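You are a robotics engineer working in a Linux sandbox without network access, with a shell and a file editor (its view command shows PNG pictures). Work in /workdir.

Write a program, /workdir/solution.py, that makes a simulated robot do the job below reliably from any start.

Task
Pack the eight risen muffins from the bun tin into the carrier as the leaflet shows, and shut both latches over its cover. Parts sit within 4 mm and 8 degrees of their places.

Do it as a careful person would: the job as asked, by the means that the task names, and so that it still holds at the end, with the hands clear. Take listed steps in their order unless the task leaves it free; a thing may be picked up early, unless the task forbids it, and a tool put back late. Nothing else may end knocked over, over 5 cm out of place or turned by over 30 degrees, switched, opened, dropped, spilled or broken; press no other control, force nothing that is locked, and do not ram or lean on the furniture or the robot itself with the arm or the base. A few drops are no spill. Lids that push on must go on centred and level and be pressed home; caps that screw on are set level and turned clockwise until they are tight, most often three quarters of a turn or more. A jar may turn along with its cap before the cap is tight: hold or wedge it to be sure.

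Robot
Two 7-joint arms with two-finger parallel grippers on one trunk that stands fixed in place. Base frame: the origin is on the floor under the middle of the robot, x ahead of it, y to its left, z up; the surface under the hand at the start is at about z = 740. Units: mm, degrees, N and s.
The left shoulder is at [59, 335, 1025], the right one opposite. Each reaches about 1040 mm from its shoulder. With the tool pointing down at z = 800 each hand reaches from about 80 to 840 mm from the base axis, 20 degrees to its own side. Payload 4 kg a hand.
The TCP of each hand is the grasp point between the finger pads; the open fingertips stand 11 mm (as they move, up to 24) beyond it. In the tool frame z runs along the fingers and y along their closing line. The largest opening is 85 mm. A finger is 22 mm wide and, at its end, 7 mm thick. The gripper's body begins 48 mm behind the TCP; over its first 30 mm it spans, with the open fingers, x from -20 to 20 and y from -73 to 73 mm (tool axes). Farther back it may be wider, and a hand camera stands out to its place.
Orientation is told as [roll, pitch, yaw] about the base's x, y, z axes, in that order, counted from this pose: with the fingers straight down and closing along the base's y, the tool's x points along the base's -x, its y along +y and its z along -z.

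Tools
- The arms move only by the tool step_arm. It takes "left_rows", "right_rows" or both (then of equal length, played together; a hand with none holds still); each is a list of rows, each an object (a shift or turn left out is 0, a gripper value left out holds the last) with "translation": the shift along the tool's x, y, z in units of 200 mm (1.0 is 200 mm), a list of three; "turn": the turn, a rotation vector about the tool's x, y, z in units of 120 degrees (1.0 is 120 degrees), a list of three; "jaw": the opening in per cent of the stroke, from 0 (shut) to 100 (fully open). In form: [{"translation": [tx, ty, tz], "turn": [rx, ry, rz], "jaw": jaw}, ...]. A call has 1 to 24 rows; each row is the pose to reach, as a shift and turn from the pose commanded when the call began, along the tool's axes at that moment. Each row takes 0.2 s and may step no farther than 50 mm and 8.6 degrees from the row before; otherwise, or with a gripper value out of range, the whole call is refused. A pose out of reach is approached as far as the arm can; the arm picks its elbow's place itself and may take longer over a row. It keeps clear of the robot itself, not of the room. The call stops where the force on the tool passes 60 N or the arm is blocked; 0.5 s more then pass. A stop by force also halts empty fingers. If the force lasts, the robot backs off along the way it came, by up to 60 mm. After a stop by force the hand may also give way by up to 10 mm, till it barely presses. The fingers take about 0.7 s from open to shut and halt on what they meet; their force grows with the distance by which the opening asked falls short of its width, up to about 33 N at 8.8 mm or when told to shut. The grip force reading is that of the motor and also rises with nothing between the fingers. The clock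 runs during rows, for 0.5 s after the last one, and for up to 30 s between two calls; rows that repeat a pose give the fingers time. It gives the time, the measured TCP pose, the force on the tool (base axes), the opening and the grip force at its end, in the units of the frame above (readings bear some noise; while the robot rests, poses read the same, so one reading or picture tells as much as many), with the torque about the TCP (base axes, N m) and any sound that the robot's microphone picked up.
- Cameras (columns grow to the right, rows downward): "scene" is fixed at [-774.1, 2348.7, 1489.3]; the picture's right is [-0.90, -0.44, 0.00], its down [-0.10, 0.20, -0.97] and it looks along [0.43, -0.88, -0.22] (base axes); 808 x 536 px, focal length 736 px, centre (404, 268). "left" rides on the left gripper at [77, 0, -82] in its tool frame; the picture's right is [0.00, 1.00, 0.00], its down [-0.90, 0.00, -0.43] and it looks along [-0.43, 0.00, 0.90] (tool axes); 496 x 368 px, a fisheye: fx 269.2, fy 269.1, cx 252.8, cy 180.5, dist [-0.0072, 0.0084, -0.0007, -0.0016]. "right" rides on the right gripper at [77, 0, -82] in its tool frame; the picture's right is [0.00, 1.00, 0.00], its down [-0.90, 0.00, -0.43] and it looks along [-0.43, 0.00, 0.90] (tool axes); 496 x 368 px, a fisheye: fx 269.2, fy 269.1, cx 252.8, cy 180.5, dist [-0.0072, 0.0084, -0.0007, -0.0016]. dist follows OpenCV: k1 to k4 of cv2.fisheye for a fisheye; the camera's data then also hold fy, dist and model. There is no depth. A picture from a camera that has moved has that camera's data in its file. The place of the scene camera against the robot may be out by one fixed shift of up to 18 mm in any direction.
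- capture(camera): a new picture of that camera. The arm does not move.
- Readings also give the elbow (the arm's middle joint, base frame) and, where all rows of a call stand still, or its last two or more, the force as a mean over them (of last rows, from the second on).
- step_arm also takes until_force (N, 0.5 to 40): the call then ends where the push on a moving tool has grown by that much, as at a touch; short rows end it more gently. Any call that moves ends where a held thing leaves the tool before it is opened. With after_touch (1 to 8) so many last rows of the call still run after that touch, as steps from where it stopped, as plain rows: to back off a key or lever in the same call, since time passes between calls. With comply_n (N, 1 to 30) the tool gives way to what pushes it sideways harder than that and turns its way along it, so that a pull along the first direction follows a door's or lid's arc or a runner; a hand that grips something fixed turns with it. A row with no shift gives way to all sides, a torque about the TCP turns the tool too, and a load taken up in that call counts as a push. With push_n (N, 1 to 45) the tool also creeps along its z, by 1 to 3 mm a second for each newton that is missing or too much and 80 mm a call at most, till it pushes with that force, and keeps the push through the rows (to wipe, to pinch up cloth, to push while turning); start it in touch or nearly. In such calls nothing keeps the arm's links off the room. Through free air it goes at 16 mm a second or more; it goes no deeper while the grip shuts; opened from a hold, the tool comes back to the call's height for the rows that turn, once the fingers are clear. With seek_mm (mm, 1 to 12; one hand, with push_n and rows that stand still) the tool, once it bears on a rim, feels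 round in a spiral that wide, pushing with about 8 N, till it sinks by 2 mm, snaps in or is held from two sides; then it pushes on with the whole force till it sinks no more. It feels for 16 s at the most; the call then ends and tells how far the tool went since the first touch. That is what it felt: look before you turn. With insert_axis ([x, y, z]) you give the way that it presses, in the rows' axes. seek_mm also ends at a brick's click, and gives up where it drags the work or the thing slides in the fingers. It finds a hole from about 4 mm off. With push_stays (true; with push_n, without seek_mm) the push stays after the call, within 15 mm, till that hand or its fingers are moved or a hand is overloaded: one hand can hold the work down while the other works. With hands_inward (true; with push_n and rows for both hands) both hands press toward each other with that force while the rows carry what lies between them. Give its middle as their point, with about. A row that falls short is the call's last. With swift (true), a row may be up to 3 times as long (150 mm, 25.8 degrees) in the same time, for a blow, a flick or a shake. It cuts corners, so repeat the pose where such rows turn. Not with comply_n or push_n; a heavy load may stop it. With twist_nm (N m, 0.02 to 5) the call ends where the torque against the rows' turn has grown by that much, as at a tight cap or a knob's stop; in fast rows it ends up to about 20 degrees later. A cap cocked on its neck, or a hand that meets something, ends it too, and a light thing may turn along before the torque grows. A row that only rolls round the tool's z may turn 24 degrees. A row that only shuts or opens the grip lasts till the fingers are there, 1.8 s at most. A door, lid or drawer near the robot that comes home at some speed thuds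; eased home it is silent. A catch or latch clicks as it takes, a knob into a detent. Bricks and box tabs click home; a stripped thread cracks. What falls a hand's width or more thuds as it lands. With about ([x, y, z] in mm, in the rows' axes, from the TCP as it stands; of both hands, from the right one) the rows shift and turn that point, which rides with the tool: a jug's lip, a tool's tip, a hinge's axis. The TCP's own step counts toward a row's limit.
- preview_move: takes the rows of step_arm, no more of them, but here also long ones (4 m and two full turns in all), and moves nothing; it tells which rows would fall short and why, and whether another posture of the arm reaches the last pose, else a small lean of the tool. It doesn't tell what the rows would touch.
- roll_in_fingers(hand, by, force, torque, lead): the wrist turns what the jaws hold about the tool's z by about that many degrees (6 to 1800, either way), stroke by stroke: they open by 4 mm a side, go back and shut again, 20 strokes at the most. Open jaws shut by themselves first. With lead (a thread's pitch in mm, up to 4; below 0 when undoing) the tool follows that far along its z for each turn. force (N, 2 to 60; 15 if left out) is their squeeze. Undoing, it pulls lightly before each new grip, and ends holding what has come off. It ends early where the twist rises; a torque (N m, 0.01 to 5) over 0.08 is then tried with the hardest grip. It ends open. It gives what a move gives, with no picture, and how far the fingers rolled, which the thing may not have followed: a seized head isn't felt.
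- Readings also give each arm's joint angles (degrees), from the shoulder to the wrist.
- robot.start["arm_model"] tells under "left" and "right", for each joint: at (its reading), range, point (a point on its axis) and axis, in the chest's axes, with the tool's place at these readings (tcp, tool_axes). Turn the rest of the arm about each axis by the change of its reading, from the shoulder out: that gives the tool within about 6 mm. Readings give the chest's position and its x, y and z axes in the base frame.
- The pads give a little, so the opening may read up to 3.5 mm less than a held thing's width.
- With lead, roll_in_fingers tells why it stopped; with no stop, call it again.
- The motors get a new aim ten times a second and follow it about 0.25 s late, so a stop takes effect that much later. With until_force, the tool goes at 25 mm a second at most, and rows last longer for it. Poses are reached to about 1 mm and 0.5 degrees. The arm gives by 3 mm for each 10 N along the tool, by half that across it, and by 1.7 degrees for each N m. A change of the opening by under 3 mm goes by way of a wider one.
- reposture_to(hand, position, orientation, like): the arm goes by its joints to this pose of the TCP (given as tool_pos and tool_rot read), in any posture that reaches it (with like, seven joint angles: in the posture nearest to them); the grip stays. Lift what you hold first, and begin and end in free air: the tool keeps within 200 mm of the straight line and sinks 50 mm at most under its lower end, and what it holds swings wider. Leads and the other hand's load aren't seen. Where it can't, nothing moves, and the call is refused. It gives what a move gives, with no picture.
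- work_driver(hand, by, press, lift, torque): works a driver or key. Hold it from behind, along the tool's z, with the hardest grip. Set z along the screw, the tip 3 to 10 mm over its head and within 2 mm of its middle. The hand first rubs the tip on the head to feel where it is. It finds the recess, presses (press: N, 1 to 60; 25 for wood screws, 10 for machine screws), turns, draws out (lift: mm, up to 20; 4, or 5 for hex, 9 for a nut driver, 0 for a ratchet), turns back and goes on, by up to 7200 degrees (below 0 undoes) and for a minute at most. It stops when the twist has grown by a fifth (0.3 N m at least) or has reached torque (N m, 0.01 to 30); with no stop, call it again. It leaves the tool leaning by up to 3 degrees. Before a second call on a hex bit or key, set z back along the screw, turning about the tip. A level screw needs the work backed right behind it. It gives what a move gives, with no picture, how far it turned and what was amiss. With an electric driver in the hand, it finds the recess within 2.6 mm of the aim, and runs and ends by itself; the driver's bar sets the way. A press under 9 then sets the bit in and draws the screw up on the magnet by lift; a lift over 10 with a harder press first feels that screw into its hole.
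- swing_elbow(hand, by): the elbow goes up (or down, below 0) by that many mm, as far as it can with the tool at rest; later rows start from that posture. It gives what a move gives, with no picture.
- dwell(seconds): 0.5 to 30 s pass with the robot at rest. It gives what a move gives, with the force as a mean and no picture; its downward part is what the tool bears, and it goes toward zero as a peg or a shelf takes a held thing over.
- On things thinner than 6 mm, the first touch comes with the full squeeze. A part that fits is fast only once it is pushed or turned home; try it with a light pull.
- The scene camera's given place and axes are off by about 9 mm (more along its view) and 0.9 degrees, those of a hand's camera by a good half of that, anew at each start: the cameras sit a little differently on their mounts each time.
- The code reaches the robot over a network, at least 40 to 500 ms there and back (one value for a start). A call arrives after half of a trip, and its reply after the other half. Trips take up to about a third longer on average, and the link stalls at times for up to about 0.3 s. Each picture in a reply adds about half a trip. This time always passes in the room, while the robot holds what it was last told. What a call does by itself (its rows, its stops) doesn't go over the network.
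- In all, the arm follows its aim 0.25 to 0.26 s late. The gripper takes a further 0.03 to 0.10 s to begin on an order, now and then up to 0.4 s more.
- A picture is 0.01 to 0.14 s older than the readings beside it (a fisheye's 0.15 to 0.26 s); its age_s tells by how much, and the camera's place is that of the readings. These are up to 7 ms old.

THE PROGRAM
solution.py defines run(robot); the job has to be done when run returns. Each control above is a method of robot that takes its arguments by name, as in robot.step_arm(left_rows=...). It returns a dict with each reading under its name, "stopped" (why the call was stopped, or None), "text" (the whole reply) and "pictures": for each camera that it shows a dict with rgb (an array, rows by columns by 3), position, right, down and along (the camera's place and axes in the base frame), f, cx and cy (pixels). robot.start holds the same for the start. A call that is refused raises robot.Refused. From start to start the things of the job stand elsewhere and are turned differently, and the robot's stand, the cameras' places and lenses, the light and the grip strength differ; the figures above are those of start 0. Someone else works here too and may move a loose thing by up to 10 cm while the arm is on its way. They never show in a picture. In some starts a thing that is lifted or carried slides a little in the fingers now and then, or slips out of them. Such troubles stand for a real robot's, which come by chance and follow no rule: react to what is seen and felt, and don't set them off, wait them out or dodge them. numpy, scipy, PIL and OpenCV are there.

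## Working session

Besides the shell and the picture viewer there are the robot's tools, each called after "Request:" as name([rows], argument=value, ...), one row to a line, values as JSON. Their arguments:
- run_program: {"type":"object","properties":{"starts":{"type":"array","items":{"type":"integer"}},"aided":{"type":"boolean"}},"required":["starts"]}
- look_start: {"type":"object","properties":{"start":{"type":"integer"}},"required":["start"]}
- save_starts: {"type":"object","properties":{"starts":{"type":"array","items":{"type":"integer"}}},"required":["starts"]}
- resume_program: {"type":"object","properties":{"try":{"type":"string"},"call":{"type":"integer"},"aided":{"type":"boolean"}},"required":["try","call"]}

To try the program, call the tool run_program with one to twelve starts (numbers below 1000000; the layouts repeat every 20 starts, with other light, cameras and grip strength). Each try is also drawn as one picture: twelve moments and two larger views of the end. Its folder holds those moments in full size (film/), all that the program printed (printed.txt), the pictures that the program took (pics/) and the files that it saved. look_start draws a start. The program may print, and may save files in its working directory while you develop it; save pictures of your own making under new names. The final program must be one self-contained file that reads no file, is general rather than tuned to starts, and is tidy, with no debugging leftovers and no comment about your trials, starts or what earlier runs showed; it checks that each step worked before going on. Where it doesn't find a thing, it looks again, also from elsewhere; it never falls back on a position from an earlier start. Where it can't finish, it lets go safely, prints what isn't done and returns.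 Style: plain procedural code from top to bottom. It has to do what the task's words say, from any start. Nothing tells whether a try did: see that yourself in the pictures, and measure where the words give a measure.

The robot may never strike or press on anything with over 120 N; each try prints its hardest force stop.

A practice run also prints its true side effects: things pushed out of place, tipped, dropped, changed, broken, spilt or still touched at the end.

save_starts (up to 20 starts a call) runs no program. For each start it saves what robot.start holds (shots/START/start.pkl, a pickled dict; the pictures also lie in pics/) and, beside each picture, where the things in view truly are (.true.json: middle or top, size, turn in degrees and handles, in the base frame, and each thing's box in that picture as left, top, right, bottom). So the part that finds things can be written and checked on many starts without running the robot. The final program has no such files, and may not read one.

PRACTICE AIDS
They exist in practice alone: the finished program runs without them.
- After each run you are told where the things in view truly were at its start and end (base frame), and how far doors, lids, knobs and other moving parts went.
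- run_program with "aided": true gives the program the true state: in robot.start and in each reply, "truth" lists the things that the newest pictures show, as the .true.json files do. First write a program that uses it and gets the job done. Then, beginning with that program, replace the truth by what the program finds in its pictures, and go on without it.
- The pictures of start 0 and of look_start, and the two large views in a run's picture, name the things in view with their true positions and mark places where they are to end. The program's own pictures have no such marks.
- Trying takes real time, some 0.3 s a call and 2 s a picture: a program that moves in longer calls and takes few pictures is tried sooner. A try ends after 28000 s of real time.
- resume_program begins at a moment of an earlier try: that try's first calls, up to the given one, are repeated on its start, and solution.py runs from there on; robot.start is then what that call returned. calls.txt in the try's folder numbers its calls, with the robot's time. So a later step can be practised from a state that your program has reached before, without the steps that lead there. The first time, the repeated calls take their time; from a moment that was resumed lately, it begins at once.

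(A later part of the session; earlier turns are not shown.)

```bash
cd /workdir && ls && wc -l src/*.py && cat src/head.py src/vision.py
```

```text
__pycache__
ba.py
build.sh
c1.py
dev.py
ev.py
kin.py
lib0.py
mont.py
mounts.pkl
pics
proto.py
proto_lib.py
runs
shots
sol_016.py
sol_017.py
solution.py
src
src_old
start0
summ.py
t1.py
t10.py
t11.py
t12.py
t2.py
t3.py
t4.py
t5.py
t6.py
t7.py
t8.py
t9.py
up.py
v
vis0.py
   41 src/collect.py
   32 src/devtail.py
   88 src/head.py
  562 src/job.py
  198 src/motion.py
   25 src/rp.py
  243 src/vision.py
 1189 total
"""Pack eight risen muffins into the two-deck carrier, put its cover on and shut both latches.

The right hand does all the work and finds everything with its own camera.
A tool pose is (x, y, z, roll, pitch, yaw). The pose of a thing is the middle of its foot,
its yaw, and its tilts about x and y. Millimetres and degrees throughout.
"""
import itertools
import types

import cv2
import numpy as np
from scipy.optimize import least_squares
from scipy.spatial.transform import Rotation

TABLE = 740.0
UP = np.array([0.0, 0.0, 1.0])
SHOULDER = np.array([59.0, -335.0, 1025.0])
CAMERA = np.array([77.0, 0.0, -82.0])
COLOURS = ('yellow', 'red', 'pink', 'green')
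DECKS = {'flat deck': 3.5, 'legged deck': 50.0}  # height of the plate

S = types.SimpleNamespace()  # what is known of the robot and the room


# ---------------------------------------------------------------- geometry

def wrap(angle, period=360.0):
    return (angle + period / 2) % period - period / 2


def raised(pose, dz):
    return pose + [0, 0, dz, 0, 0, 0]


def rot(pose):
    """Axes of the tool at a tool pose, as columns."""
    return Rotation.from_euler('xyz', pose[3:], degrees=True).as_matrix() * [-1, 1, -1]


def turned(q):
    """Axes of a thing at its pose, as columns."""
    return cv2.Rodrigues(np.radians([q[4], q[5], 0.0]))[0] @ cv2.Rodrigues(np.radians([0.0, 0.0, q[3]]))[0]


def put(points, q):
    return np.asarray(points) @ turned(q).T + q[:3]


def frame(place, axes):
    return np.block([[axes, place[:3, None]], [np.zeros(3), 1]])


def thing_pose(matrix):
    normal = matrix[:3, 2]
    tilt = np.cross(UP, normal) / np.sinc(np.arccos(min(normal[2], 1)) / np.pi)
    level = cv2.Rodrigues(tilt)[0].T @ matrix[:3, :3]
    return np.r_[matrix[:3, 3], np.degrees([np.arctan2(level[1, 0], level[0, 0]), *tilt[:2]])]


def tool_pose(matrix, near):
    """The tool pose of a frame, its yaw counted within half a turn of a nearby pose."""
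    angles = Rotation.from_matrix(matrix[:3, :3] * [-1, 1, -1]).as_euler('xyz', degrees=True)
    return np.r_[matrix[:3, 3], near[3:] + wrap(angles - near[3:])]


def around(q, distance):
    return q[0] - distance, q[0] + distance, q[1] - distance, q[1] + distance


def apart(a, b):
    return np.hypot(a[0] - b[0], a[1] - b[1])


def slab(half_u, half_v, corner, *heights):
    a = np.radians([90 * k + d for k in range(4) for d in (0.01, 22.5, 45, 67.5, 89.99)])
    u = np.sign(np.cos(a)) * (half_u - corner) + corner * np.cos(a)
    v = np.sign(np.sin(a)) * (half_v - corner) + corner * np.sin(a)
    return np.vstack([np.c_[u, v, np.full(len(a), z)] for z in heights])


def lathe(*profile):
    a = np.radians(np.arange(0, 360, 10))
    return np.vstack([np.c_[r * np.cos(a), r * np.sin(a), np.full(len(a), z)] for r, z in profile])


def fingertip(gap):
    """How far the fingertips stand beyond the TCP."""
    return np.interp(gap, [0, 13, 34, 53, 59, 85], [23.9, 24.3, 23.1, 20.3, 19.2, 10.9])


# ---------------------------------------------------------------- camera and colours

def camera(view, mount=None):
    """Place and axes of the hand camera, corrected by the error of its mount."""
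    mount = S.mount if mount is None else mount
    return view['position'] + mount[:3] @ view['axes'], cv2.Rodrigues(np.radians(mount[3:]))[0] @ view['axes']


def project(view, points, mount=None):
    centre, axes = camera(view, mount)
    q = (points - centre) @ axes.T
    r = np.hypot(q[..., 0], q[..., 1]) + 1e-9
    t = np.minimum(np.arctan2(r, q[..., 2]), 1.4)
    s = t * np.polyval([*view['dist'][::-1], 1], t * t) / r
    return np.stack([view['cx'] + view['f'] * s * q[..., 0], view['cy'] + view['fy'] * s * q[..., 1]], -1)


def sample(image, pixels):
    pixels = pixels.astype(np.float32)
    return cv2.remap(image, pixels[..., 0], pixels[..., 1], cv2.INTER_LINEAR)


def without(view, points, grow=3):
    """The view with all that lies behind the hull of these points marked as not seen."""
    points = np.vstack([points, (points[::3, None] + points[::4]).reshape(-1, 3) / 2])
    hull, seen = cv2.convexHull(project(view, points).astype(np.int32)), view['seen'].copy()
    cv2.fillConvexPoly(seen, hull, 0)
    cv2.polylines(seen, [hull], True, 0, 2 * grow)
    return dict(view, seen=seen)


def make_view(picture, pose, gap):
    u, _, vt = np.linalg.svd(np.array([picture['right'], picture['down'], picture['along']]))
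    view = dict(picture, axes=u @ vt, position=np.array(picture['position'], float), pose=pose, masks={},
                rgb=picture['rgb'].astype(np.float32), seen=np.zeros(picture['rgb'].shape[:2], np.float32))
    view['seen'][4:-30, 8:-8] = 1
    end = fingertip(gap)
    for side in (-1, 1):
        for xs, ys, zs in (((-12, 12), (gap / 2, gap / 2 + 8), (end - 40, end)),
                           ((-14, 14), (gap / 2, gap / 2 + 22), (end - 65, end - 37)),
                           ((-20, 20), (15, gap / 4 + 52), (-78, end - 60))):
            box = np.array([[x, side * y, z] for x in xs for y in ys for z in zs])
            view = without(view, pose[:3] + box @ rot(pose).T)
    return view


def balance(views):
    """Gains that bring the wooden table to a fixed colour, whatever the light."""
    pixels = np.concatenate([view['rgb'][20:200:3, 100:400:3].reshape(-1, 3) for view in views]) + 1
    wood = (pixels[:, 0] > 1.3 * pixels[:, 2]) & (pixels[:, 0] > 1.05 * pixels[:, 1]) & (pixels.sum(1) > 80)
    return (np.array([170, 135, 88]) / np.median(pixels[wood], 0)).astype(np.float32)


def is_colour(rgb, colour):
    r, g, b = np.moveaxis(rgb * S.gain + 2, -1, 0)
    warm, cold = np.log(r / g), np.log(b / g)
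    if colour == 'teal':
        return (warm < -0.25) & (cold > -0.4) & (cold < 0.15) & (g > 15)
    if colour == 'green':
        return (warm < 0.06) & (cold < -0.55) & (g > 30)
    if colour == 'yellow':
        return (warm > 0.07) & (warm < 0.55) & (cold < -0.8) & (g > 40)
    if colour == 'red':
        return (warm > 0.8) & (cold < 0.1) & (r > 50)
    if colour == 'pink':
        return (warm > 0.34) & (warm < 0.85) & (cold > np.clip(0.35 - warm, -0.27, -0.1)) & (r > 60)
    if colour == 'grey':
        return (warm > -0.4) & (warm < 0.15) & (cold > -0.2) & (g < 130)
    return (np.abs(warm - 0.02) < 0.15) & (cold > -0.27) & (cold < 0.05) & (g > 70)


def mask(view, colour):
    if colour not in view['masks']:
        view['masks'][colour] = np.float32(is_colour(cv2.GaussianBlur(view['rgb'], (3, 3), 0.7), colour))
    return view['masks'][colour]


def share(views, colour, points):
    """How much of what is seen at these points has the colour; None if they are out of sight."""
    pixels = [project(view, points[None]) for view in views]
    seen = [sample(view['seen'], at) for view, at in zip(views, pixels)]
    if np.sum(seen) < len(points) / 2:
        return None
    return np.sum([w * sample(mask(view, colour), at) for view, at, w in zip(views, pixels, seen)]) / np.sum(seen)


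# ---------------------------------------------------------------- coarse search by templates

def layers(name, u, v):
    """Template of a thing, seen from above: (colour, height, where it is, where it is not, weight)."""
    if name == 'leaflet':
        v, foot = np.abs(v), (u > 0) & (u < 40)
        return [('white', 3, foot & (v < 205), (u < 0) & (u > -20) & (v < 205), 0.6),
                ('white', 3, foot & (v < 205) & (v > 150), foot & (v > 222) & (v < 260), 0.4)]
    u, v = np.abs(u), np.abs(v)
    square, r = np.maximum(u, v), np.hypot(u, v)
    if name == 'base':
        return [('teal', 14, (square > 82) & (square < 93) & (r < 122), (square > 99) & (square < 111), 0.75),
                ('white', 15, (u > 106) & (u < 127) & (v < 17), (v > 106) & (v < 127) & (u < 17), 0.25)]
    if name in DECKS:
        return [('white', DECKS[name], (square < 75) & (square > 62), (square > 81) & (square < 92), 0.7),
                ('teal', DECKS[name] + 24, r < 7, (r > 16) & (r < 30), 0.3)]
    if name == 'cover':
        return [('teal', 118, (u < 45) & (v < 6), ((u > 53) | (v > 13)) & (u < 66) & (v < 28), 1.0)]
    if name == 'tin':
        return [('grey', 14, (square > 98) & (square < 111), (square > 120) & (square < 133), 1.0)]
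    return [(name, 25, r < 22, (r > 31) & (r < 38), 1.0)]


TEMPLATES = {  # half the width, the size of a cell, the yaws to try
    'leaflet': (270, 5, range(-24, 25, 3)), 'tin': (190, 5, range(0, 90, 3)),
    'base': (160, 3, range(0, 180, 3)), 'cover': (72, 3, range(0, 180, 3)),
    **dict.fromkeys(DECKS, (132, 3, range(0, 90, 3))), **dict.fromkeys(COLOURS, (39, 3, [0]))}


def chart(views, colour, grid, z):
    """Map of a colour on a level plane: 1 where it is seen, -1 where it is not, 0 where unknown."""
    points = np.dstack([grid, np.full(grid.shape[:2], z)])
    total, weight = np.zeros(grid.shape[:2], np.float32), np.full(grid.shape[:2], 0.003, np.float32)
    for view in views:
        pixels, ray = project(view, points), points - camera(view)[0]
        w = sample(view['seen'], pixels) * np.float32(ray[..., 2] ** 2 / np.sum(ray * ray, -1)) ** 3
        total += w * (2 * sample(mask(view, colour), pixels) - 1)
        weight += w
    return total / weight


def search(name, views, area, foot=TABLE, least=0.64):
    """Poses, best first, at which a thing's template matches in an area (x0, x1, y0, y1)."""
    half, cell, yaws = TEMPLATES[name]
    half //= cell
    xs, ys = (np.arange(a - half * cell, b + (half + 1) * cell, cell) for a, b in (area[:2], area[2:]))
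    grid = np.stack(np.meshgrid(xs, ys), -1)
    x, y = np.meshgrid(*[np.arange(-half, half + 1) * cell] * 2)
    charts = [chart(views, colour, grid, foot + z) for colour, z, *_ in layers(name, x, y)]
    scores = []
    for a in np.radians(yaws):
        parts = layers(name, x * np.cos(a) + y * np.sin(a), y * np.cos(a) - x * np.sin(a))
        kernels = [np.float32(w / 2 * (on / on.sum() - off / off.sum())) for _, _, on, off, w in parts]
        scores.append(sum(cv2.matchTemplate(found, kernel, cv2.TM_CCORR) for found, kernel in zip(charts, kernels)))
    best, turn, grid = np.max(scores, 0), np.argmax(scores, 0), grid[half:-half, half:-half]
    matches = []
    while best.max() > least:
        i = np.unravel_index(best.argmax(), best.shape)
        S.scores.append(best[i])  #dev
        matches.append(np.array([*grid[i], foot, yaws[turn[i]], 0.0, 0.0]))
        best[np.linalg.norm(grid - grid[i], axis=-1) < (45 if name in COLOURS else 140)] = -2
    return matches


def is_sunken(views, q):
    """A sunken muffin has a dark crater where a risen one has its dome."""
    middle, ring = put(lathe((2, 22), (5, 22)), q), put(lathe((19, 23), (21, 23)), q)
    ratios = []
    for view in views:
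        pixels = [project(view, points[None]) for points in (middle, ring)]
        if min(sample(view['seen'], at).mean() for at in pixels) > 0.7:
            ratios.append(np.divide(*[np.median(sample(view['rgb'], at).max(-1)) + 1 for at in pixels]))
    S.ratio = ratios  #dev
    return bool(ratios) and np.median(ratios) < 0.7


# ---------------------------------------------------------------- fine fit of outlines

OUTLINES = {  # colour, and the points whose hull is seen in that colour
    'base': ('teal', np.vstack([slab(94.8, 94.8, 20, 0, 15.5), slab(86, 86, 8, 23)])),
    'flat deck': ('white', slab(77.75, 77.75, 6, 0, 3.5)),
    'legged deck': ('white', slab(77.75, 77.75, 6, 48, 50)),
    'cover': ('teal', slab(47.2, 7.4, 1, 90, 121)),
    **{colour: (colour, lathe((26.7, 22), (24, 26), (18, 30), (8, 33))) for colour in COLOURS}}


def edges(view, name, q, reach):
    """Look for the outline within reach (pixels) of where the pose puts it.

    Gives the points of the shape, the pixels found for them, their normals, and all its points in sight."""
    colour, shape = OUTLINES[name]
    rays = put(shape, q) - camera(view)[0]
    plane = np.linalg.svd(rays.mean(0)[None])[2]
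    flat = np.float32(1000 * (rays @ plane[1:].T) / (rays @ plane[:1].T))
    hull = cv2.convexHull(flat, returnPoints=False).ravel()
    a, b = shape[hull], shape[np.roll(hull, -1)]
    length = np.linalg.norm(b - a, axis=1) + 1e-9
    ends = np.cumsum(length)
    at = np.arange(0.5, ends[-1], 3.0 if ends[-1] > 300 else 1.5)
    k = np.searchsorted(ends, at)
    along = (b - a)[k] / length[k, None]
    points = b[k] - along * (ends[k] - at)[:, None]
    pixels = project(view, put(points, q))
    tangent = project(view, put(points + 0.1 * along, q)) - pixels
    tangent /= np.linalg.norm(tangent, axis=1)[:, None] + 1e-9
    normal = tangent[:, ::-1] * [1, -1]
    normal *= np.sign(np.sum(normal * (pixels - project(view, put(shape.mean(0), q))), 1))[:, None]
    steps = np.arange(-reach - 2.5, reach + 2.6, 0.5)
    across = pixels[:, None] + normal[:, None] * steps[:, None]
    profile = sum(sample(view['rgb'], across + shift * tangent[:, None]) for shift in (-1, 0, 1)) / 3
    slope = cv2.GaussianBlur(np.linalg.norm((profile[:, :-2] - profile[:, 2:]) * S.gain, axis=-1), (5, 1), 1.0)
    inside = is_colour(profile, colour)
    hazy = 0.3 if colour == 'white' else 0.0  # through the cover, what lies beyond a deck looks white too
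    merit = inside[:, :-10] * np.where(inside[:, 10:], hazy, 1.0) * slope[:, 4:-4]
    rows, best = np.arange(len(points)), merit.argmax(1) + 4
    before, peak, after = (slope[rows, best + d] for d in (-1, 0, 1))
    offset = steps[best + 1] + 0.25 * (before - after) / np.minimum(before - 2 * peak + after, -1e-6)
    in_sight = sample(view['seen'], across)[rows, np.where(merit.max(1) > 0, best + 1, len(steps) // 2)] > 0.99
    good = in_sight & (merit.max(1) > 4) & (peak >= before) & (peak >= after)
    return points[good], (pixels + normal * offset[:, None])[good], normal[good], points[in_sight]


def fit(name, q, views, slack, reaches=(9, 5, 3, 2), calibrate=False):
    """Fit a pose to the outlines in the views; gives it with the share of the visible outline that matches.

    Slack tells how freely each of its six values may change. To calibrate, the camera's mount is fitted too."""
    q0, mount0 = np.array(q, float), S.mount
    slack = np.diag(slack) if np.ndim(slack) == 1 else slack
    give = np.r_[slack, 0 * slack][:, slack.any(0)]
    if calibrate:
        give = np.c_[give, np.diag([0, 0, 0, 0, 0, 0, 5, 5, 5, 0.6, 0.6, 0.6])[:, 6:]]

    def unpack(x):
        return np.split(np.r_[q0, mount0] + give @ x, 2)

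    def misses(x):
        q, mount = unpack(x)
        gaps = [np.sum((project(view, put(points, q), mount) - pixels) * normal, 1)
                for view, (points, pixels, normal, _) in zip(views, found)]
        if name in COLOURS:  # the fringe of the paper case makes a muffin's size uncertain
            gaps = [gap - gap.sum() / (len(gap) + 3) for gap in gaps]
        return np.concatenate(gaps)

    x = np.zeros(give.shape[1])
    for reach in reaches:
        found = [edges(view, name, q, reach) for view in views]
        x = least_squares(lambda x: np.r_[reach / 10 * np.arcsinh(misses(x) * 10 / reach), x], x, max_nfev=12).x
        q, S.mount = unpack(x)
    matched = np.vstack([each[0] for each in found])[np.abs(misses(x)) < 1.5]
    in_sight = np.vstack([each[3] for each in found])
    support = len(matched) / max(len(in_sight), 30)
    if name in DECKS or name == 'base':  # a square shifted along two of its sides still matches on those
        hits, chances = (np.bincount(abs(p[:, 0]) > abs(p[:, 1]), minlength=2) for p in (matched, in_sight))
        support = min(support, *((hits + 3) / (chances + 4)))
    return q, support
```

```bash
cd /workdir && cat src/motion.py
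```

```text
# ---------------------------------------------------------------- reach and room

SOLIDS = {  # upright blocks: half length, half width, the radius that rounds them out, height
    'base': [(75, 75, 20, 23), (131, 22, 0, 22)], 'tin': [(114, 114, 0, 16)], 'leaflet': [(100, 212, 0, 268)],
    'flat deck': [(78, 78, 0, 12), (0, 0, 8, 32)], 'legged deck': [(78, 78, 0, 58), (0, 0, 8, 78)],
    'cover': [(94, 94, 0, 90), (47, 8, 0, 122)],
    **dict.fromkeys(COLOURS + ('sunken',), [(0, 0, 27, 26), (0, 0, 20, 33)])}
NEAR, FAR = 272.0, 702.0  # how far the wrist can be from the shoulder


def wrist(pose):
    return pose[:3] - 309.5 * rot(pose)[:, 2] - SHOULDER


def bearing(vector):
    return np.degrees(np.arctan2(vector[1], vector[0]))


def winding(pose):
    """About where the last joint stands at this pose."""
    return 150 + pose[5] - bearing(wrist(pose))


def reachable(pose, twist=140):
    return NEAR <= np.linalg.norm(wrist(pose)) <= FAR and abs(winding(pose)) < twist


def within_reach(pose):
    """The pose, shifted toward or away from the shoulder as far as the arm needs."""
    w = wrist(pose)
    out = np.hypot(w[0], w[1])
    allowed = np.clip(out, np.sqrt(max(NEAR ** 2 - w[2] ** 2, 190 ** 2)), np.sqrt(FAR ** 2 - w[2] ** 2))
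    return pose + np.r_[w[:2] * (allowed / out - 1), 0, 0, 0, 0]


def hand_balls(gap):
    """The hand as balls (x, y, z, radius) in the tool frame."""
    end = fingertip(gap)
    balls = [(0, 0, -100, 42), (0, 0, -155, 45), (0, 0, -230, 48), (0, 0, -310, 55), (77, 0, -98, 22), (50, 0, -115, 25)]
    for side in (-1, 1):
        balls += [(x, side * (gap / 2 + 3.5), end - z, 3.5) for x in (-7.5, 7.5) for z in (3.5, 16, 30)]
        balls += [(0, side * (gap / 2 + 11), end - 50, 14), (0, side * (gap / 4 + 33), -62, 20)]
    return np.array(balls, float)


def outside(a, b):
    return np.hypot(np.maximum(a, 0), np.maximum(b, 0)) + np.minimum(np.maximum(a, b), 0)


def clearance(poses, balls, things):
    """For each tool pose (rows), how far the balls stay from each of the things (columns)."""
    points = np.array([pose[:3] + balls[:, :3] @ rot(pose).T for pose in poses])
    gaps = []
    for thing in things:
        u, v, z = np.moveaxis((points - thing.q[:3]) @ turned(thing.q), -1, 0)
        if thing.name == 'leaflet':  # it leans back from its front edge
            u = u - 0.5 * z - 100
        blocks = [outside(outside(np.abs(u) - a, np.abs(v) - b) - r, z - top) for a, b, r, top in SOLIDS[thing.name]]
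        gaps.append((np.min(blocks, 0) - balls[:, 3]).min(1))
    return np.array(gaps).reshape(-1, len(poses)).T


def crowding(poses, gap, things):
    """A cost for each tool pose that grows as the hand comes close to things."""
    wanted = np.array([30 if thing.name == 'leaflet' else 12 for thing in things])
    return np.sum(np.maximum(1 - clearance(poses, hand_balls(gap), things) / wanted, 0) ** 2, 1) * 4


# ---------------------------------------------------------------- moving

def measured():
    pose = np.r_[S.reply['right_tool_pos'], S.reply['right_tool_rot']]
    return np.r_[pose[:3], S.aim[3:] + wrap(pose[3:] - S.aim[3:])]


def line(a, b, step=40.0):
    count = np.ceil(max(np.linalg.norm(b[:3] - a[:3]) / step, np.abs(b[3:] - a[3:]).sum() / 8, 1))
    return list(np.linspace(a, b, int(count) + 1)[1:])


def rows_for(start, way, **more):
    axes = rot(start)
    return [{'translation': (axes.T @ (pose - start)[:3] / 200).tolist(),
             'turn': (Rotation.from_matrix(axes.T @ rot(pose)).as_rotvec(degrees=True) / 120).tolist(), **more}
            for pose in way]


def follow(way, gap=None, **guard):
    """Take the hand through these poses; false if it was stopped or fell short."""
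    jaw = {} if gap is None else {'jaw': gap / 0.85}
    while way:
        start, part, way = S.aim, way[:24], way[24:]
        S.reply = S.robot.step_arm(right_rows=rows_for(start, part, **jaw), **guard)
        S.aim = part[-1]
        if S.reply['stopped'] or 'out of reach' in S.reply['text']:
            if 'as much as was asked' not in S.reply['text']: log('stop', S.reply['stopped'] or 'out of reach', measured(), S.reply['right_joint angles'])  #dev
            path = np.vstack([np.linspace(a, b, 20) for a, b in zip([start] + part, part)])
            misses = np.linalg.norm(path[:, :3] - S.reply['right_tool_pos'], axis=1)
            S.aim = path[misses.argmin()]
            if misses.min() > 4:
                S.aim = measured()
            return False
        S.error += min(0.3 + np.linalg.norm((S.aim - start)[:3]) / 150, 1) * (S.aim - measured() - S.error)
    return True


def move(goal, gap=None, step=40.0, rest=2, **guard):
    return follow(line(S.aim, goal, step) + [goal] * rest, gap, **guard)


def set_gap(gap):
    return follow([S.aim] * 3, gap)


def feel_to(goal, step, force):
    """Go gently to a pose, making up for what the arm is off by now; false if something was touched."""
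    return follow(line(S.aim, goal + S.error, step), until_force=force)


def straighten(pose):
    """Bring the arm to this pose, near where it is, in an easy posture with the elbow up."""
    easy = np.array([bearing(wrist(pose)) - 30, 30, -40, 90, 20, 65, winding(pose)])
    before = np.r_[S.reply['right_joint angles'], S.reply['time_s']]  #dev
    S.reply = S.robot.reposture_to(hand='right', position=pose[:3].tolist(), orientation=wrap(pose[3:]).tolist(),
                                   like=easy.tolist())
    if S.reply['time_s'] - before[7] > 4: log('straighten', before.round(), np.r_[S.reply['right_joint angles'], S.reply['time_s']].round())  #dev
    S.aim = pose
    S.error = pose - measured()


def route(goal):
    """Up, across and down to the goal, just high enough for the hand and its load to clear everything."""
    balls = hand_balls(S.reply['right_finger_gap'])
    if S.held:
        a, b, r, _ = SOLIDS[S.held.name][0]
        foot = np.array([(u, v, 0, 1) for u in np.linspace(-a - r, a + r, 7) for v in np.linspace(-b - r, b + r, 7)])
        balls = np.vstack([balls, foot @ S.grasp.T * [1, 1, 1, 0]])
    height = max(S.aim[2], goal[2], 0 if S.held else 905)
    while True:
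        start, end = raised(S.aim, height - S.aim[2]), raised(goal, height - goal[2])
        across = [within_reach(pose) for pose in [start] + line(start, end, 33)]
        if height > 1130 or np.all(clearance(across, balls, S.things) > 14):
            break
        height += 8
    stops = [S.aim] + [within_reach(pose) for pose in line(S.aim, start, 25)] + across
    stops += [within_reach(pose) for pose in line(end, goal, 25)]
    return [pose for a, b in zip(stops, stops[1:]) for pose in line(a, b, 45)]


def travel(goal, gap=None):
    """Go to a pose over everything that stands in the way; false if the load was lost."""
    for _ in range(3):
        way = route(goal)
        arrived = follow(way + way[-1:] * (2 if S.held else 0), gap)
        if S.held and not holding():
            return False
        if not arrived:
            move(within_reach(raised(S.aim, 40)))
        if not (arrived and S.held):
            straighten(within_reach(S.aim))
        if arrived:
            return True
    raise RuntimeError('the arm cannot get through')


def holding():
    return S.reply['right_finger_gap'] > (50.3 if S.held.name in COLOURS else 10)


def look():
    return make_view(S.robot.capture(camera='right')['pictures']['right'], measured(), S.reply['right_finger_gap'])


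def look_from(place, pitch, yaw):
    """Take a picture with the camera at about this place."""
    pose = np.array([*place, 0.0, pitch, yaw])
    pose[:3] -= rot(pose) @ CAMERA
    travel(pose, 85)
    return look()


def get_ready():
    """Park the left hand out of the way and bring the right one over the work."""
    poses = {}
    for hand, side in (('left', -1), ('right', 1)):
        pose = np.r_[S.reply[hand + '_tool_pos'], S.reply[hand + '_tool_rot']]
        heading = bearing(pose[:3] * [1, side, 1] - SHOULDER)
        pose[5] += side * 360 * round((S.reply[hand + '_joint angles'][6] - 165 + heading - side * pose[5]) / 360)
        poses[hand] = pose
    way = [poses['left']] + line(poses['left'], np.array([260, 560, 1080, 0, 0, np.clip(poses['left'][5], 90, 300)]))
    for i in range(0, len(way) - 1, 21):
        S.reply = S.robot.step_arm(left_rows=rows_for(way[i], way[i + 1:i + 22]))
    if np.linalg.norm(S.reply['left_tool_pos'] - way[-1][:3]) > 60:
        raise RuntimeError('the left hand cannot be parked')
    S.aim = poses['right']
    move(np.array([430, -200, 1060, 0, 10, np.clip(S.aim[5], -280, -60)]), 85, rest=0)
```

```bash
cd /workdir && cat src/job.py | head -420
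```

```text
# ---------------------------------------------------------------- keeping track of things

STEPS = [  # the leaflet's steps: part, and its place in the base (u along the latches, v across, height)
    [('flat deck', 0, 0, 3.5)],
    [('yellow', -40, 40, 6.7), ('yellow', 40, -40, 6.7), ('red', 40, 40, 6.7), ('red', -40, -40, 6.7)],
    [('legged deck', 0, 0, 6.7)],
    [('pink', -40, 40, 56.5), ('pink', 40, -40, 56.5), ('green', 40, 40, 56.5), ('green', -40, -40, 56.5)],
    [('cover', 0, 0, 16.0)]]
PERIOD = {'base': 180, 'cover': 180, **dict.fromkeys(DECKS, 90)}  # turns that leave a part looking the same
SURVEY = [((480, 110, 1170), 22, -80), ((330, 170, 1170), 22, -135), ((480, -100, 1190), 18, -170),
          ((330, -330, 1200), 18, -180), ((470, -590, 1190), 18, -215), ((350, -600, 1190), 15, -260)]
WORKSPACE = (130, 800, -900, 480)


def add(name, q, packed=False):
    S.things.append(types.SimpleNamespace(name=name, q=q, packed=packed))
    return S.things[-1]


def known(name, packed):
    return [thing for thing in S.things if thing.name == name and thing.packed == packed]


def forget(things):
    S.things = [thing for thing in S.things if not any(thing is other for other in things)]


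def base_pose():
    return known('base', True)[0].q


def within(q, thing_q, half):
    return np.abs((q[:3] - thing_q[:3]) @ turned(thing_q))[:2].max() < half


def body(thing):
    """Points whose hull holds the thing."""
    return put(np.vstack([slab(a + r, b + r, r, 0, top) for a, b, r, top in SOLIDS[thing.name][:1]]), thing.q)


def unobstructed(views, things):
    for thing in things:
        views = [without(view, body(thing)) for view in views]
    return views


def turned_like(q, name, yaw):
    """The same pose of a part, with its yaw told as near to this one as its symmetry allows."""
    return np.r_[q[:3], yaw + (wrap(q[3] - yaw, PERIOD[name]) if name in PERIOD else 0), q[4:]]


def seat(part):
    """Where a part belongs: muffins and the legged deck go by the deck they stand on."""
    name, u, v, z = part
    below = [deck for deck in S.things if deck.name in DECKS and deck.packed and deck.name != name]
    q = base_pose()
    if below and name != 'cover':
        q = turned_like(max(below, key=lambda deck: deck.q[2]).q, 'flat deck', q[3])
    q = np.r_[q[:2], TABLE, q[3], 0, 0]
    return np.r_[put([u, v, z], q), q[3:]]


def landmark():
    """The part of the carrier that is best seen from above."""
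    return (known('legged deck', True) or known('base', True))[0]


def shift_carrier(q):
    """Note that the landmark, and with it all that is packed, stands at this pose."""
    old = landmark().q
    change = frame(q, turned(q)) @ np.linalg.inv(frame(old, turned(old)))
    for thing in S.things:
        if thing.packed:
            thing.q = thing_pose(change @ frame(thing.q, turned(thing.q)))


def landmark_views(views):
    """The views without the parts that stand over the landmark; the cover is clear."""
    mark = landmark()
    level = mark.q[2] + DECKS.get(mark.name, 0) - 20
    return unobstructed(views, [thing for thing in S.things if thing is not mark and thing.q[2] > level
                                and thing.name in COLOURS + ('legged deck',) and within(thing.q, mark.q, 95)])


def muffins_show(view):
    """Whether the upper muffins are seen where they should be; their colours show well through the cover."""
    shares = [share([view], thing.name, put(lathe((19, 28)), thing.q))
              for thing in known('pink', True) + known('green', True)]
    log('  muffins show', np.array(shares, float).round(2).tolist())  #dev
    return sum(found is not None and found > 0.7 for found in shares) >= 2


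def track_carrier(views, slack=4.0):
    """Bring the carrier's pose up to date; false if it is not where it was."""
    mark = landmark()
    hazy = S.held is not None and S.held.name == 'cover'
    if hazy and not any(muffins_show(view) for view in views):
        return False
    q, support = fit(mark.name, mark.q, landmark_views(views), [slack, slack, 0, slack / 2, 0, 0], (6, 4, 2))
    log('track', mark.name, (q - mark.q)[[0, 1, 3]], support)  #dev
    if support > 0.4:
        shift_carrier(q)
    return support > 0.4 or hazy


def find_carrier(views):
    """Look for the carrier, where it was or nearby."""
    if track_carrier(views):
        return True
    mark = landmark()
    for q in search(mark.name, views, around(mark.q, 150), mark.q[2], 0.35)[:1]:
        q, support = fit(mark.name, turned_like(q, mark.name, mark.q[3]), views, [10, 10, 0, 5, 0, 0])
        log('refind', q, support)  #dev
        if support > 0.2:
            shift_carrier(q)
            return track_carrier(views)
    return False


def standing(q):
    """The pose of a muffin outside the carrier, at the height of what it stands on."""
    in_tin = any(within(q, tin.q, 100) for tin in known('tin', False))
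    return np.r_[q[:2], TABLE + (3 if in_tin else 0), 0, 0, 0]


def survey(attempt=0):
    """Look over the whole table, from other places at each attempt, and note what stands outside the carrier."""
    shift = np.array([(0, 0, 0), (90, 90, -20), (-50, -110, -40), (100, -90, 0)][attempt % 4])
    S.survey = [look_from(place + shift, pitch, yaw) for place, pitch, yaw in SURVEY]
    if S.gain is None:
        S.gain = balance(S.survey)
    note_things(S.survey)


def note_things(views):
    carrier = [thing for thing in S.things if thing.packed]
    in_carrier = [thing for thing in S.things if carrier and within(thing.q, base_pose(), 95)]
    for name in ('leaflet', 'tin', 'flat deck', 'legged deck', 'cover'):
        if not any(thing.name == name for thing in in_carrier):
            matches = search(name, views, (480, 840, -500, 150) if name == 'leaflet' else WORKSPACE, least=0.55)
            if matches:
                forget(known(name, False))
                add(name, matches[0])
    forget([thing for thing in S.things if thing.name in COLOURS + ('sunken',)
            and not any(thing is other for other in in_carrier)])
    views = unobstructed(views, carrier)
    for colour in COLOURS:
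        for q in search(colour, views, WORKSPACE):
            add('sunken' if is_sunken(views, q) else colour, standing(q))
    log('things', ' '.join('%s(%d,%d)' % (t.name[:4], *t.q[:2]) for t in S.things))  #dev


def calibrate():
    """Find the base, and from views of it all round the error of the camera's mount."""
    for attempt in range(4):
        survey(attempt)
        matches = search('base', S.survey, WORKSPACE, least=0.55)
        if not matches:
            continue
        q, views = matches[0], []
        for turn, height, offset, pitch in ((-270, 290, 0, 15), (-190, 245, 60, 0), (-110, 330, 30, 15), (-30, 240, 80, 0)):
            yaw = bearing(q[:3] - SHOULDER) + turn
            views.append(look_from(put([-offset, 0, height], np.r_[q[:3], yaw, 0, 0]), pitch, yaw))
        q, support = fit('base', q, views, [10, 10, 0, 5, 0, 0], (20, 12, 6, 3, 2, 2), calibrate=True)
        log('calibrate', q, support, S.mount)  #dev
        if support > 0.65:
            q = fit('base', q, views + S.survey, [2, 2, 0, 2, 0, 0], (6, 3, 2, 2), calibrate=True)[0]
            log('calibrate', q, S.mount)  #dev
            add('base', q, packed=True)
            note_things(S.survey)
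            return
        S.mount = np.zeros(6)
    raise RuntimeError('the base was not found')


def overview():
    """Two views of the carrier from above, side by side, with its pose brought up to date."""
    for attempt in range(4):
        q = landmark().q
        yaw = bearing(q[:3] - SHOULDER) - 180 + (0, 50, -50, 90)[attempt]
        height = max(thing.q[2] + SOLIDS[thing.name][-1][3] for thing in S.things if within(thing.q, q, 95))
        place = np.r_[q[:2], max(height + 190, 1000) + 40 * attempt, yaw, 0, 0]
        views = [look_from(put([-30, side, 0], place), 12, yaw) for side in (-60, 60)]
        if find_carrier(views) and apart(landmark().q, q) < 25:
            if known('legged deck', True):  # the decks have some play in the base
                q, support = fit('base', base_pose(), unobstructed(views, [landmark()]), [3, 3, 0, 1, 0, 0], (6, 4, 2))
                log('base', (q - base_pose())[[0, 1, 3]], support)  #dev
                if support > 0.6:
                    known('base', True)[0].q = q
            return views
    raise RuntimeError('the carrier is lost from sight')


def inspect(parts):
    """Look which of these parts sit in their places; gives those that do not."""
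    views = overview()
    missing = list(parts)
    for name in dict.fromkeys(part[0] for part in parts):
        height = seat(parts[0])[2]
        forget([thing for thing in S.things if thing.name == name and within(thing.q, base_pose(), 95)])
        for q in search(name, views, around(base_pose(), 100), height, 0.5):
            turn, tilt = 5 * (name in PERIOD), 3 * (name in DECKS)
            q, support = fit(name, q, views, [10, 10, 10, turn, tilt, tilt], (16, 9, 5, 3, 2))
            if support < 0.4 or not within(q, base_pose(), 95):
                log('inspect rejects', name, q, support)  #dev
                continue
            fits = [part for part in missing if part[0] == name and sits(q, part)]
            log('inspect', name, min((turned_like(q, name, seat(p)[3]) - seat(p) for p in parts), key=lambda d: np.hypot(*d[:2])), support, bool(fits))  #dev
            add(name, np.r_[q[:2], height, q[3], 0, 0] if fits else q, packed=bool(fits))
            missing = [part for part in missing if part not in fits]
    return missing


def sits(q, part):
    place = seat(part)
    off = turned_like(q, part[0], place[3]) - place
    rise = 5.5 if part[0] in COLOURS else 3
    return np.hypot(*off[:2]) < 3.5 and abs(off[2]) < rise and abs(off[3]) < 4 and np.hypot(*off[4:]) < 1.5


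# ---------------------------------------------------------------- picking and placing

GRIPS = {  # height of the spot that is gripped, opening to approach, opening to hold, opening to let go
    'flat deck': (24, 47, 0, 45), 'legged deck': (70, 47, 0, 45), 'cover': (117, 47, 0, 45),
    **dict.fromkeys(COLOURS, (22, 70, 48.5, 65))}
HOVERS = {  # heights over its seat: for the first look, for the last look, and of the rim it has to pass
    'flat deck': (48, 29, 19.5), 'legged deck': (55, 24, 16), 'cover': (92, 20, 8), **dict.fromkeys(COLOURS, (48, 17, 8))}


def grip_pose(name, q, pitch, yaw, floor=0.0):
    """The tool pose that grips a part standing at q, with the fingertips no lower than the floor."""
    pose = np.r_[0, 0, 0, 0, pitch, yaw]
    if name not in COLOURS:
        axes = turned(np.r_[0, 0, 0, 0, q[4:]]) @ rot(pose)
        return tool_pose(frame(put([0, 0, GRIPS[name][0]], q) - 14 * axes[:, 2], axes), pose)
    axes = rot(pose)
    pose = np.r_[put([0, 0, GRIPS[name][0]], q) - 10.3 * axes[:, 2], pose[3:]]
    lowest = pose[2] + fingertip(53) * axes[2, 2] - 11 * abs(axes[2, 0])
    return raised(pose, max(max(floor, q[2] + 11) - lowest, 0))


def floor_at(q):
    """How low the fingertips may go beside a muffin."""
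    if within(q, base_pose(), 95):
        return TABLE + 24.5
    return TABLE + (17.5 if q[2] > TABLE + 1.5 else 0)


def plan(thing, place):
    """Choose the pitch of the tool, and its yaws for picking the thing up and for setting it down."""
    name, q = thing.name, thing.q
    others = [other for other in S.things if other is not thing]
    yaws = np.arange(-375, 90, 15.0) + (q[3] % 15 if name in PERIOD else 0)
    if name == 'cover':
        yaws = yaws[np.abs(wrap(yaws - q[3], 180)) < 1]
    best = (np.inf, None)
    for pitch in range(-25, 61, 5):
        picks = [grip_pose(name, q, pitch, yaw, floor_at(q)) for yaw in yaws]
        picks = [pose for pose in picks if reachable(pose) and reachable(raised(pose, 110))]
        if not picks or abs(pitch) / 20 > best[0]:
            continue
        for pick, cost in zip(picks, crowding(picks, GRIPS[name][1], others)):
            cost += abs(pitch) / (20 if pitch > 0 else 10) + (winding(pick) / 200) ** 2
            if name in DECKS:
                cost += abs(wrap(pick[5] - q[3], 90)) / 60
            if cost > best[0]:
                continue
            period = PERIOD.get(name, 90)
            first = (place[3] + (45 if name in COLOURS else pick[5] - q[3])) % period - 540
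            ends = [grip_pose(name, place, pitch, yaw) for yaw in np.arange(first, 90, period)]
            ends = [pose for pose in ends if reachable(pose) and reachable(raised(pose, 90))]
            if not ends:
                continue
            for end, more in zip(ends, crowding([raised(pose, 15) for pose in ends], GRIPS[name][3], others)):
                total = cost + more + (winding(end) / 200) ** 2 + abs(winding(end) - winding(pick)) / 300
                if total < best[0]:
                    best = (total, (pitch, pick[5], end[5]))
    S.cost = best[0]  #dev
    if best[1] is None:
        raise RuntimeError(f'no grip reaches the {name}')
    return best[1]


def pick(thing, pitch, yaw):
    """Look at the thing closely and grip it; false if it is not there or the grip comes to nothing."""
    name, q = thing.name, thing.q
    _, opening, closed, _ = GRIPS[name]
    grip = grip_pose(name, q, pitch, yaw, floor_at(q))
    travel(raised(grip, max(110, 905 - grip[2])), 85)
    views = [look()]
    matches = search(name, views, around(q, 20), q[2], 0.5)
    if not matches or (name in COLOURS and is_sunken(views, matches[0])):
        log('not there', name)  #dev
        return False
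    turn = 0 if name in COLOURS else 5
    q, support = fit(name, turned_like(np.r_[matches[0][:4], q[4:]], name, q[3]), views, [10, 10, 0, turn, 0, 0])
    move(raised(grip_pose(name, q, pitch, yaw, floor_at(q)), 35), opening)
    views.append(look())
    q, support = fit(name, q, views, [10, 10, 0, turn, 0, 0], (12, 7, 4, 2))
    if support < 0.6 or (name in DECKS and within(q, base_pose(), 95)):  # it may rest on something
        q, support = fit(name, q, views, [10, 10, 10, turn, turn / 2, turn / 2], (12, 7, 4, 2))
    log('pick', name, (pitch, int(yaw)), q - thing.q, support)  #dev
    if fit(name, q, views[1:], [1, 1, 0, 0, 0, 0], (3, 2))[1] < 0.4:  # moved since the first look
        log('not there any more', name)  #dev
        return False
    check(name, q)  #dev
    grip = grip_pose(name, q, pitch, yaw + (q[3] - thing.q[3] if name == 'cover' else 0), floor_at(q))
    if not (feel_to(raised(grip, 22), 5, 4) and feel_to(grip, 4, 4)):
        if measured()[2] > grip[2] + 3:
            return False
        move(raised(S.aim, 1.5), rest=0)
    set_gap(closed)
    S.held, S.picked = thing, measured()
    S.grasp = np.linalg.inv(frame(S.picked, rot(S.picked))) @ frame(q, turned(q))
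    S.grasp[1, 3] -= (S.grasp @ [0, 0, GRIPS[name][0], 1])[1]  # the fingers have centred it
    forget([thing])
    return holding()


def held_pose(pose):
    return thing_pose(frame(pose, rot(pose)) @ S.grasp)


def pose_to_seat(part, near):
    """The tool pose, turned about as the given one, that puts the held part in its place."""
    q = turned_like(seat(part), part[0], held_pose(near)[3])
    return tool_pose(frame(q, turned(q)) @ np.linalg.inv(S.grasp), near)


def measure_grasp(view):
    """See how the part lies in the fingers now, for it may have slid."""
    name, axes, q = S.held.name, rot(view['pose']), held_pose(view['pose'])
    spot = put([0, 0, GRIPS[name][0]], q)
    shifts = [4 * UP, axes[:, 0] * (0.7 if name in COLOURS else 3), axes[:, 1] * 0.4]
    pivots = [(axes[:, 1], 1.5), (UP, 3), (axes[:, 0], 0.5)] if name in DECKS else []
    slack = [np.r_[shift, 0, 0, 0] for shift in shifts]
    slack += [angle * np.r_[np.radians(np.cross(axis, q[:3] - spot)), axis[2], axis[:2]] for axis, angle in pivots]
    found, support = fit(name, q, [view], np.array(slack).T, (16, 9, 5, 3, 2))
    log('grasp', (found - q)[:3] @ axes, (found - q)[3:], support)  #dev
    if support > 0.35 and (name in DECKS or np.linalg.norm((found - q)[:3]) > 2.5):
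        S.grasp = np.linalg.inv(frame(view['pose'], axes)) @ frame(found, turned(found))
    S.held.q = held_pose(view['pose'])
    check(name, S.held.q)  #dev


def beside_load(view):
    """The view without what the held part hides; the cover is clear but for its handle."""
    return without(view, put(OUTLINES['cover'][1], S.held.q) if S.held.name == 'cover' else body(S.held))


def seek_carrier():
    """With a part in the hand, look for the carrier from higher up and from both sides."""
    middle, views = raised(S.aim, max(1000 - S.aim[2], 0)), []
    for side in (-1, 1):
        if not travel(middle + np.r_[rot(middle)[:, 1] * side * (230 if S.held.name in DECKS else 90), 0, 0, 0]):
            return False
        view = look()
        S.held.q = held_pose(view['pose'])
        views.append(beside_load(view))
    return find_carrier(views)


def line_up(part, near):
    """Measure the held part and the carrier in one picture; gives the tool pose that seats it, if all is in place."""
    view = look()
    measure_grasp(view)
    if track_carrier([beside_load(view)], 4.0 if part[0] in COLOURS else 1.0):
        return pose_to_seat(part, near)
    return None


def set_in(part, goal):
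    """Carry the held part to its place and lower it in; true once it is down and let go."""
    high, low, rim = HOVERS[part[0]]
    for nudge in ((0, 0), (0, 0), (2, 0), (-2, 0), (0, 2), (0, -2)):
        if not travel(raised(pose_to_seat(part, goal), high)):
            return False
        seated = line_up(part, goal)
        if seated is not None:
            feel_to(raised(seated, high - 6), 3, 3) and feel_to(raised(seated, low), 5, 3)
            follow([S.aim] * 2)
            seated = line_up(part, goal) if holding() else None
        if seated is None:
            if not (holding() and seek_carrier()):
                return False
            continue
        aim = seated + S.error + np.r_[rot(seated)[:2, :2] @ nudge, 0, 0, 0, 0]
        heights = np.r_[low - 3:rim + 3:-3, rim + 3:rim - 2:-1, rim - 2:3:-3, 3:-7:-1]  # slowly at the rim and the seat
        follow([raised(aim, height) for height in heights], until_force=2.5)
        if not holding():
            return False
        log('touch', part[0], measured() - seated, S.reply['right_ft_force'])  #dev
        if measured()[2] < seated[2] + 4:
            let_go()
            return True
        move(raised(S.aim, seated[2] + high - S.aim[2]), step=8, rest=0)
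    return False


def let_go():
    """Ease off the push, open the fingers and draw them straight up."""
    if holding():
        move(raised(S.aim, 0.7), rest=0)
    S.held.q, S.held.packed = held_pose(measured()), False
    set_gap(GRIPS[S.held.name][3])
    S.held = None
    move(within_reach(raised(S.aim, 45)), step=15, rest=0)


def put_back():
    """Set a part that is still held down where it was picked up, and empty the hand."""
    if holding() and travel(raised(S.picked, 25)):
        feel_to(raised(S.picked, 10), 4, 3) and feel_to(raised(S.picked, -15), 1.5, 3)
    let_go()


def transfer(part):
    """Bring one part from where it stands to its place in the carrier; false if something went wrong."""
```

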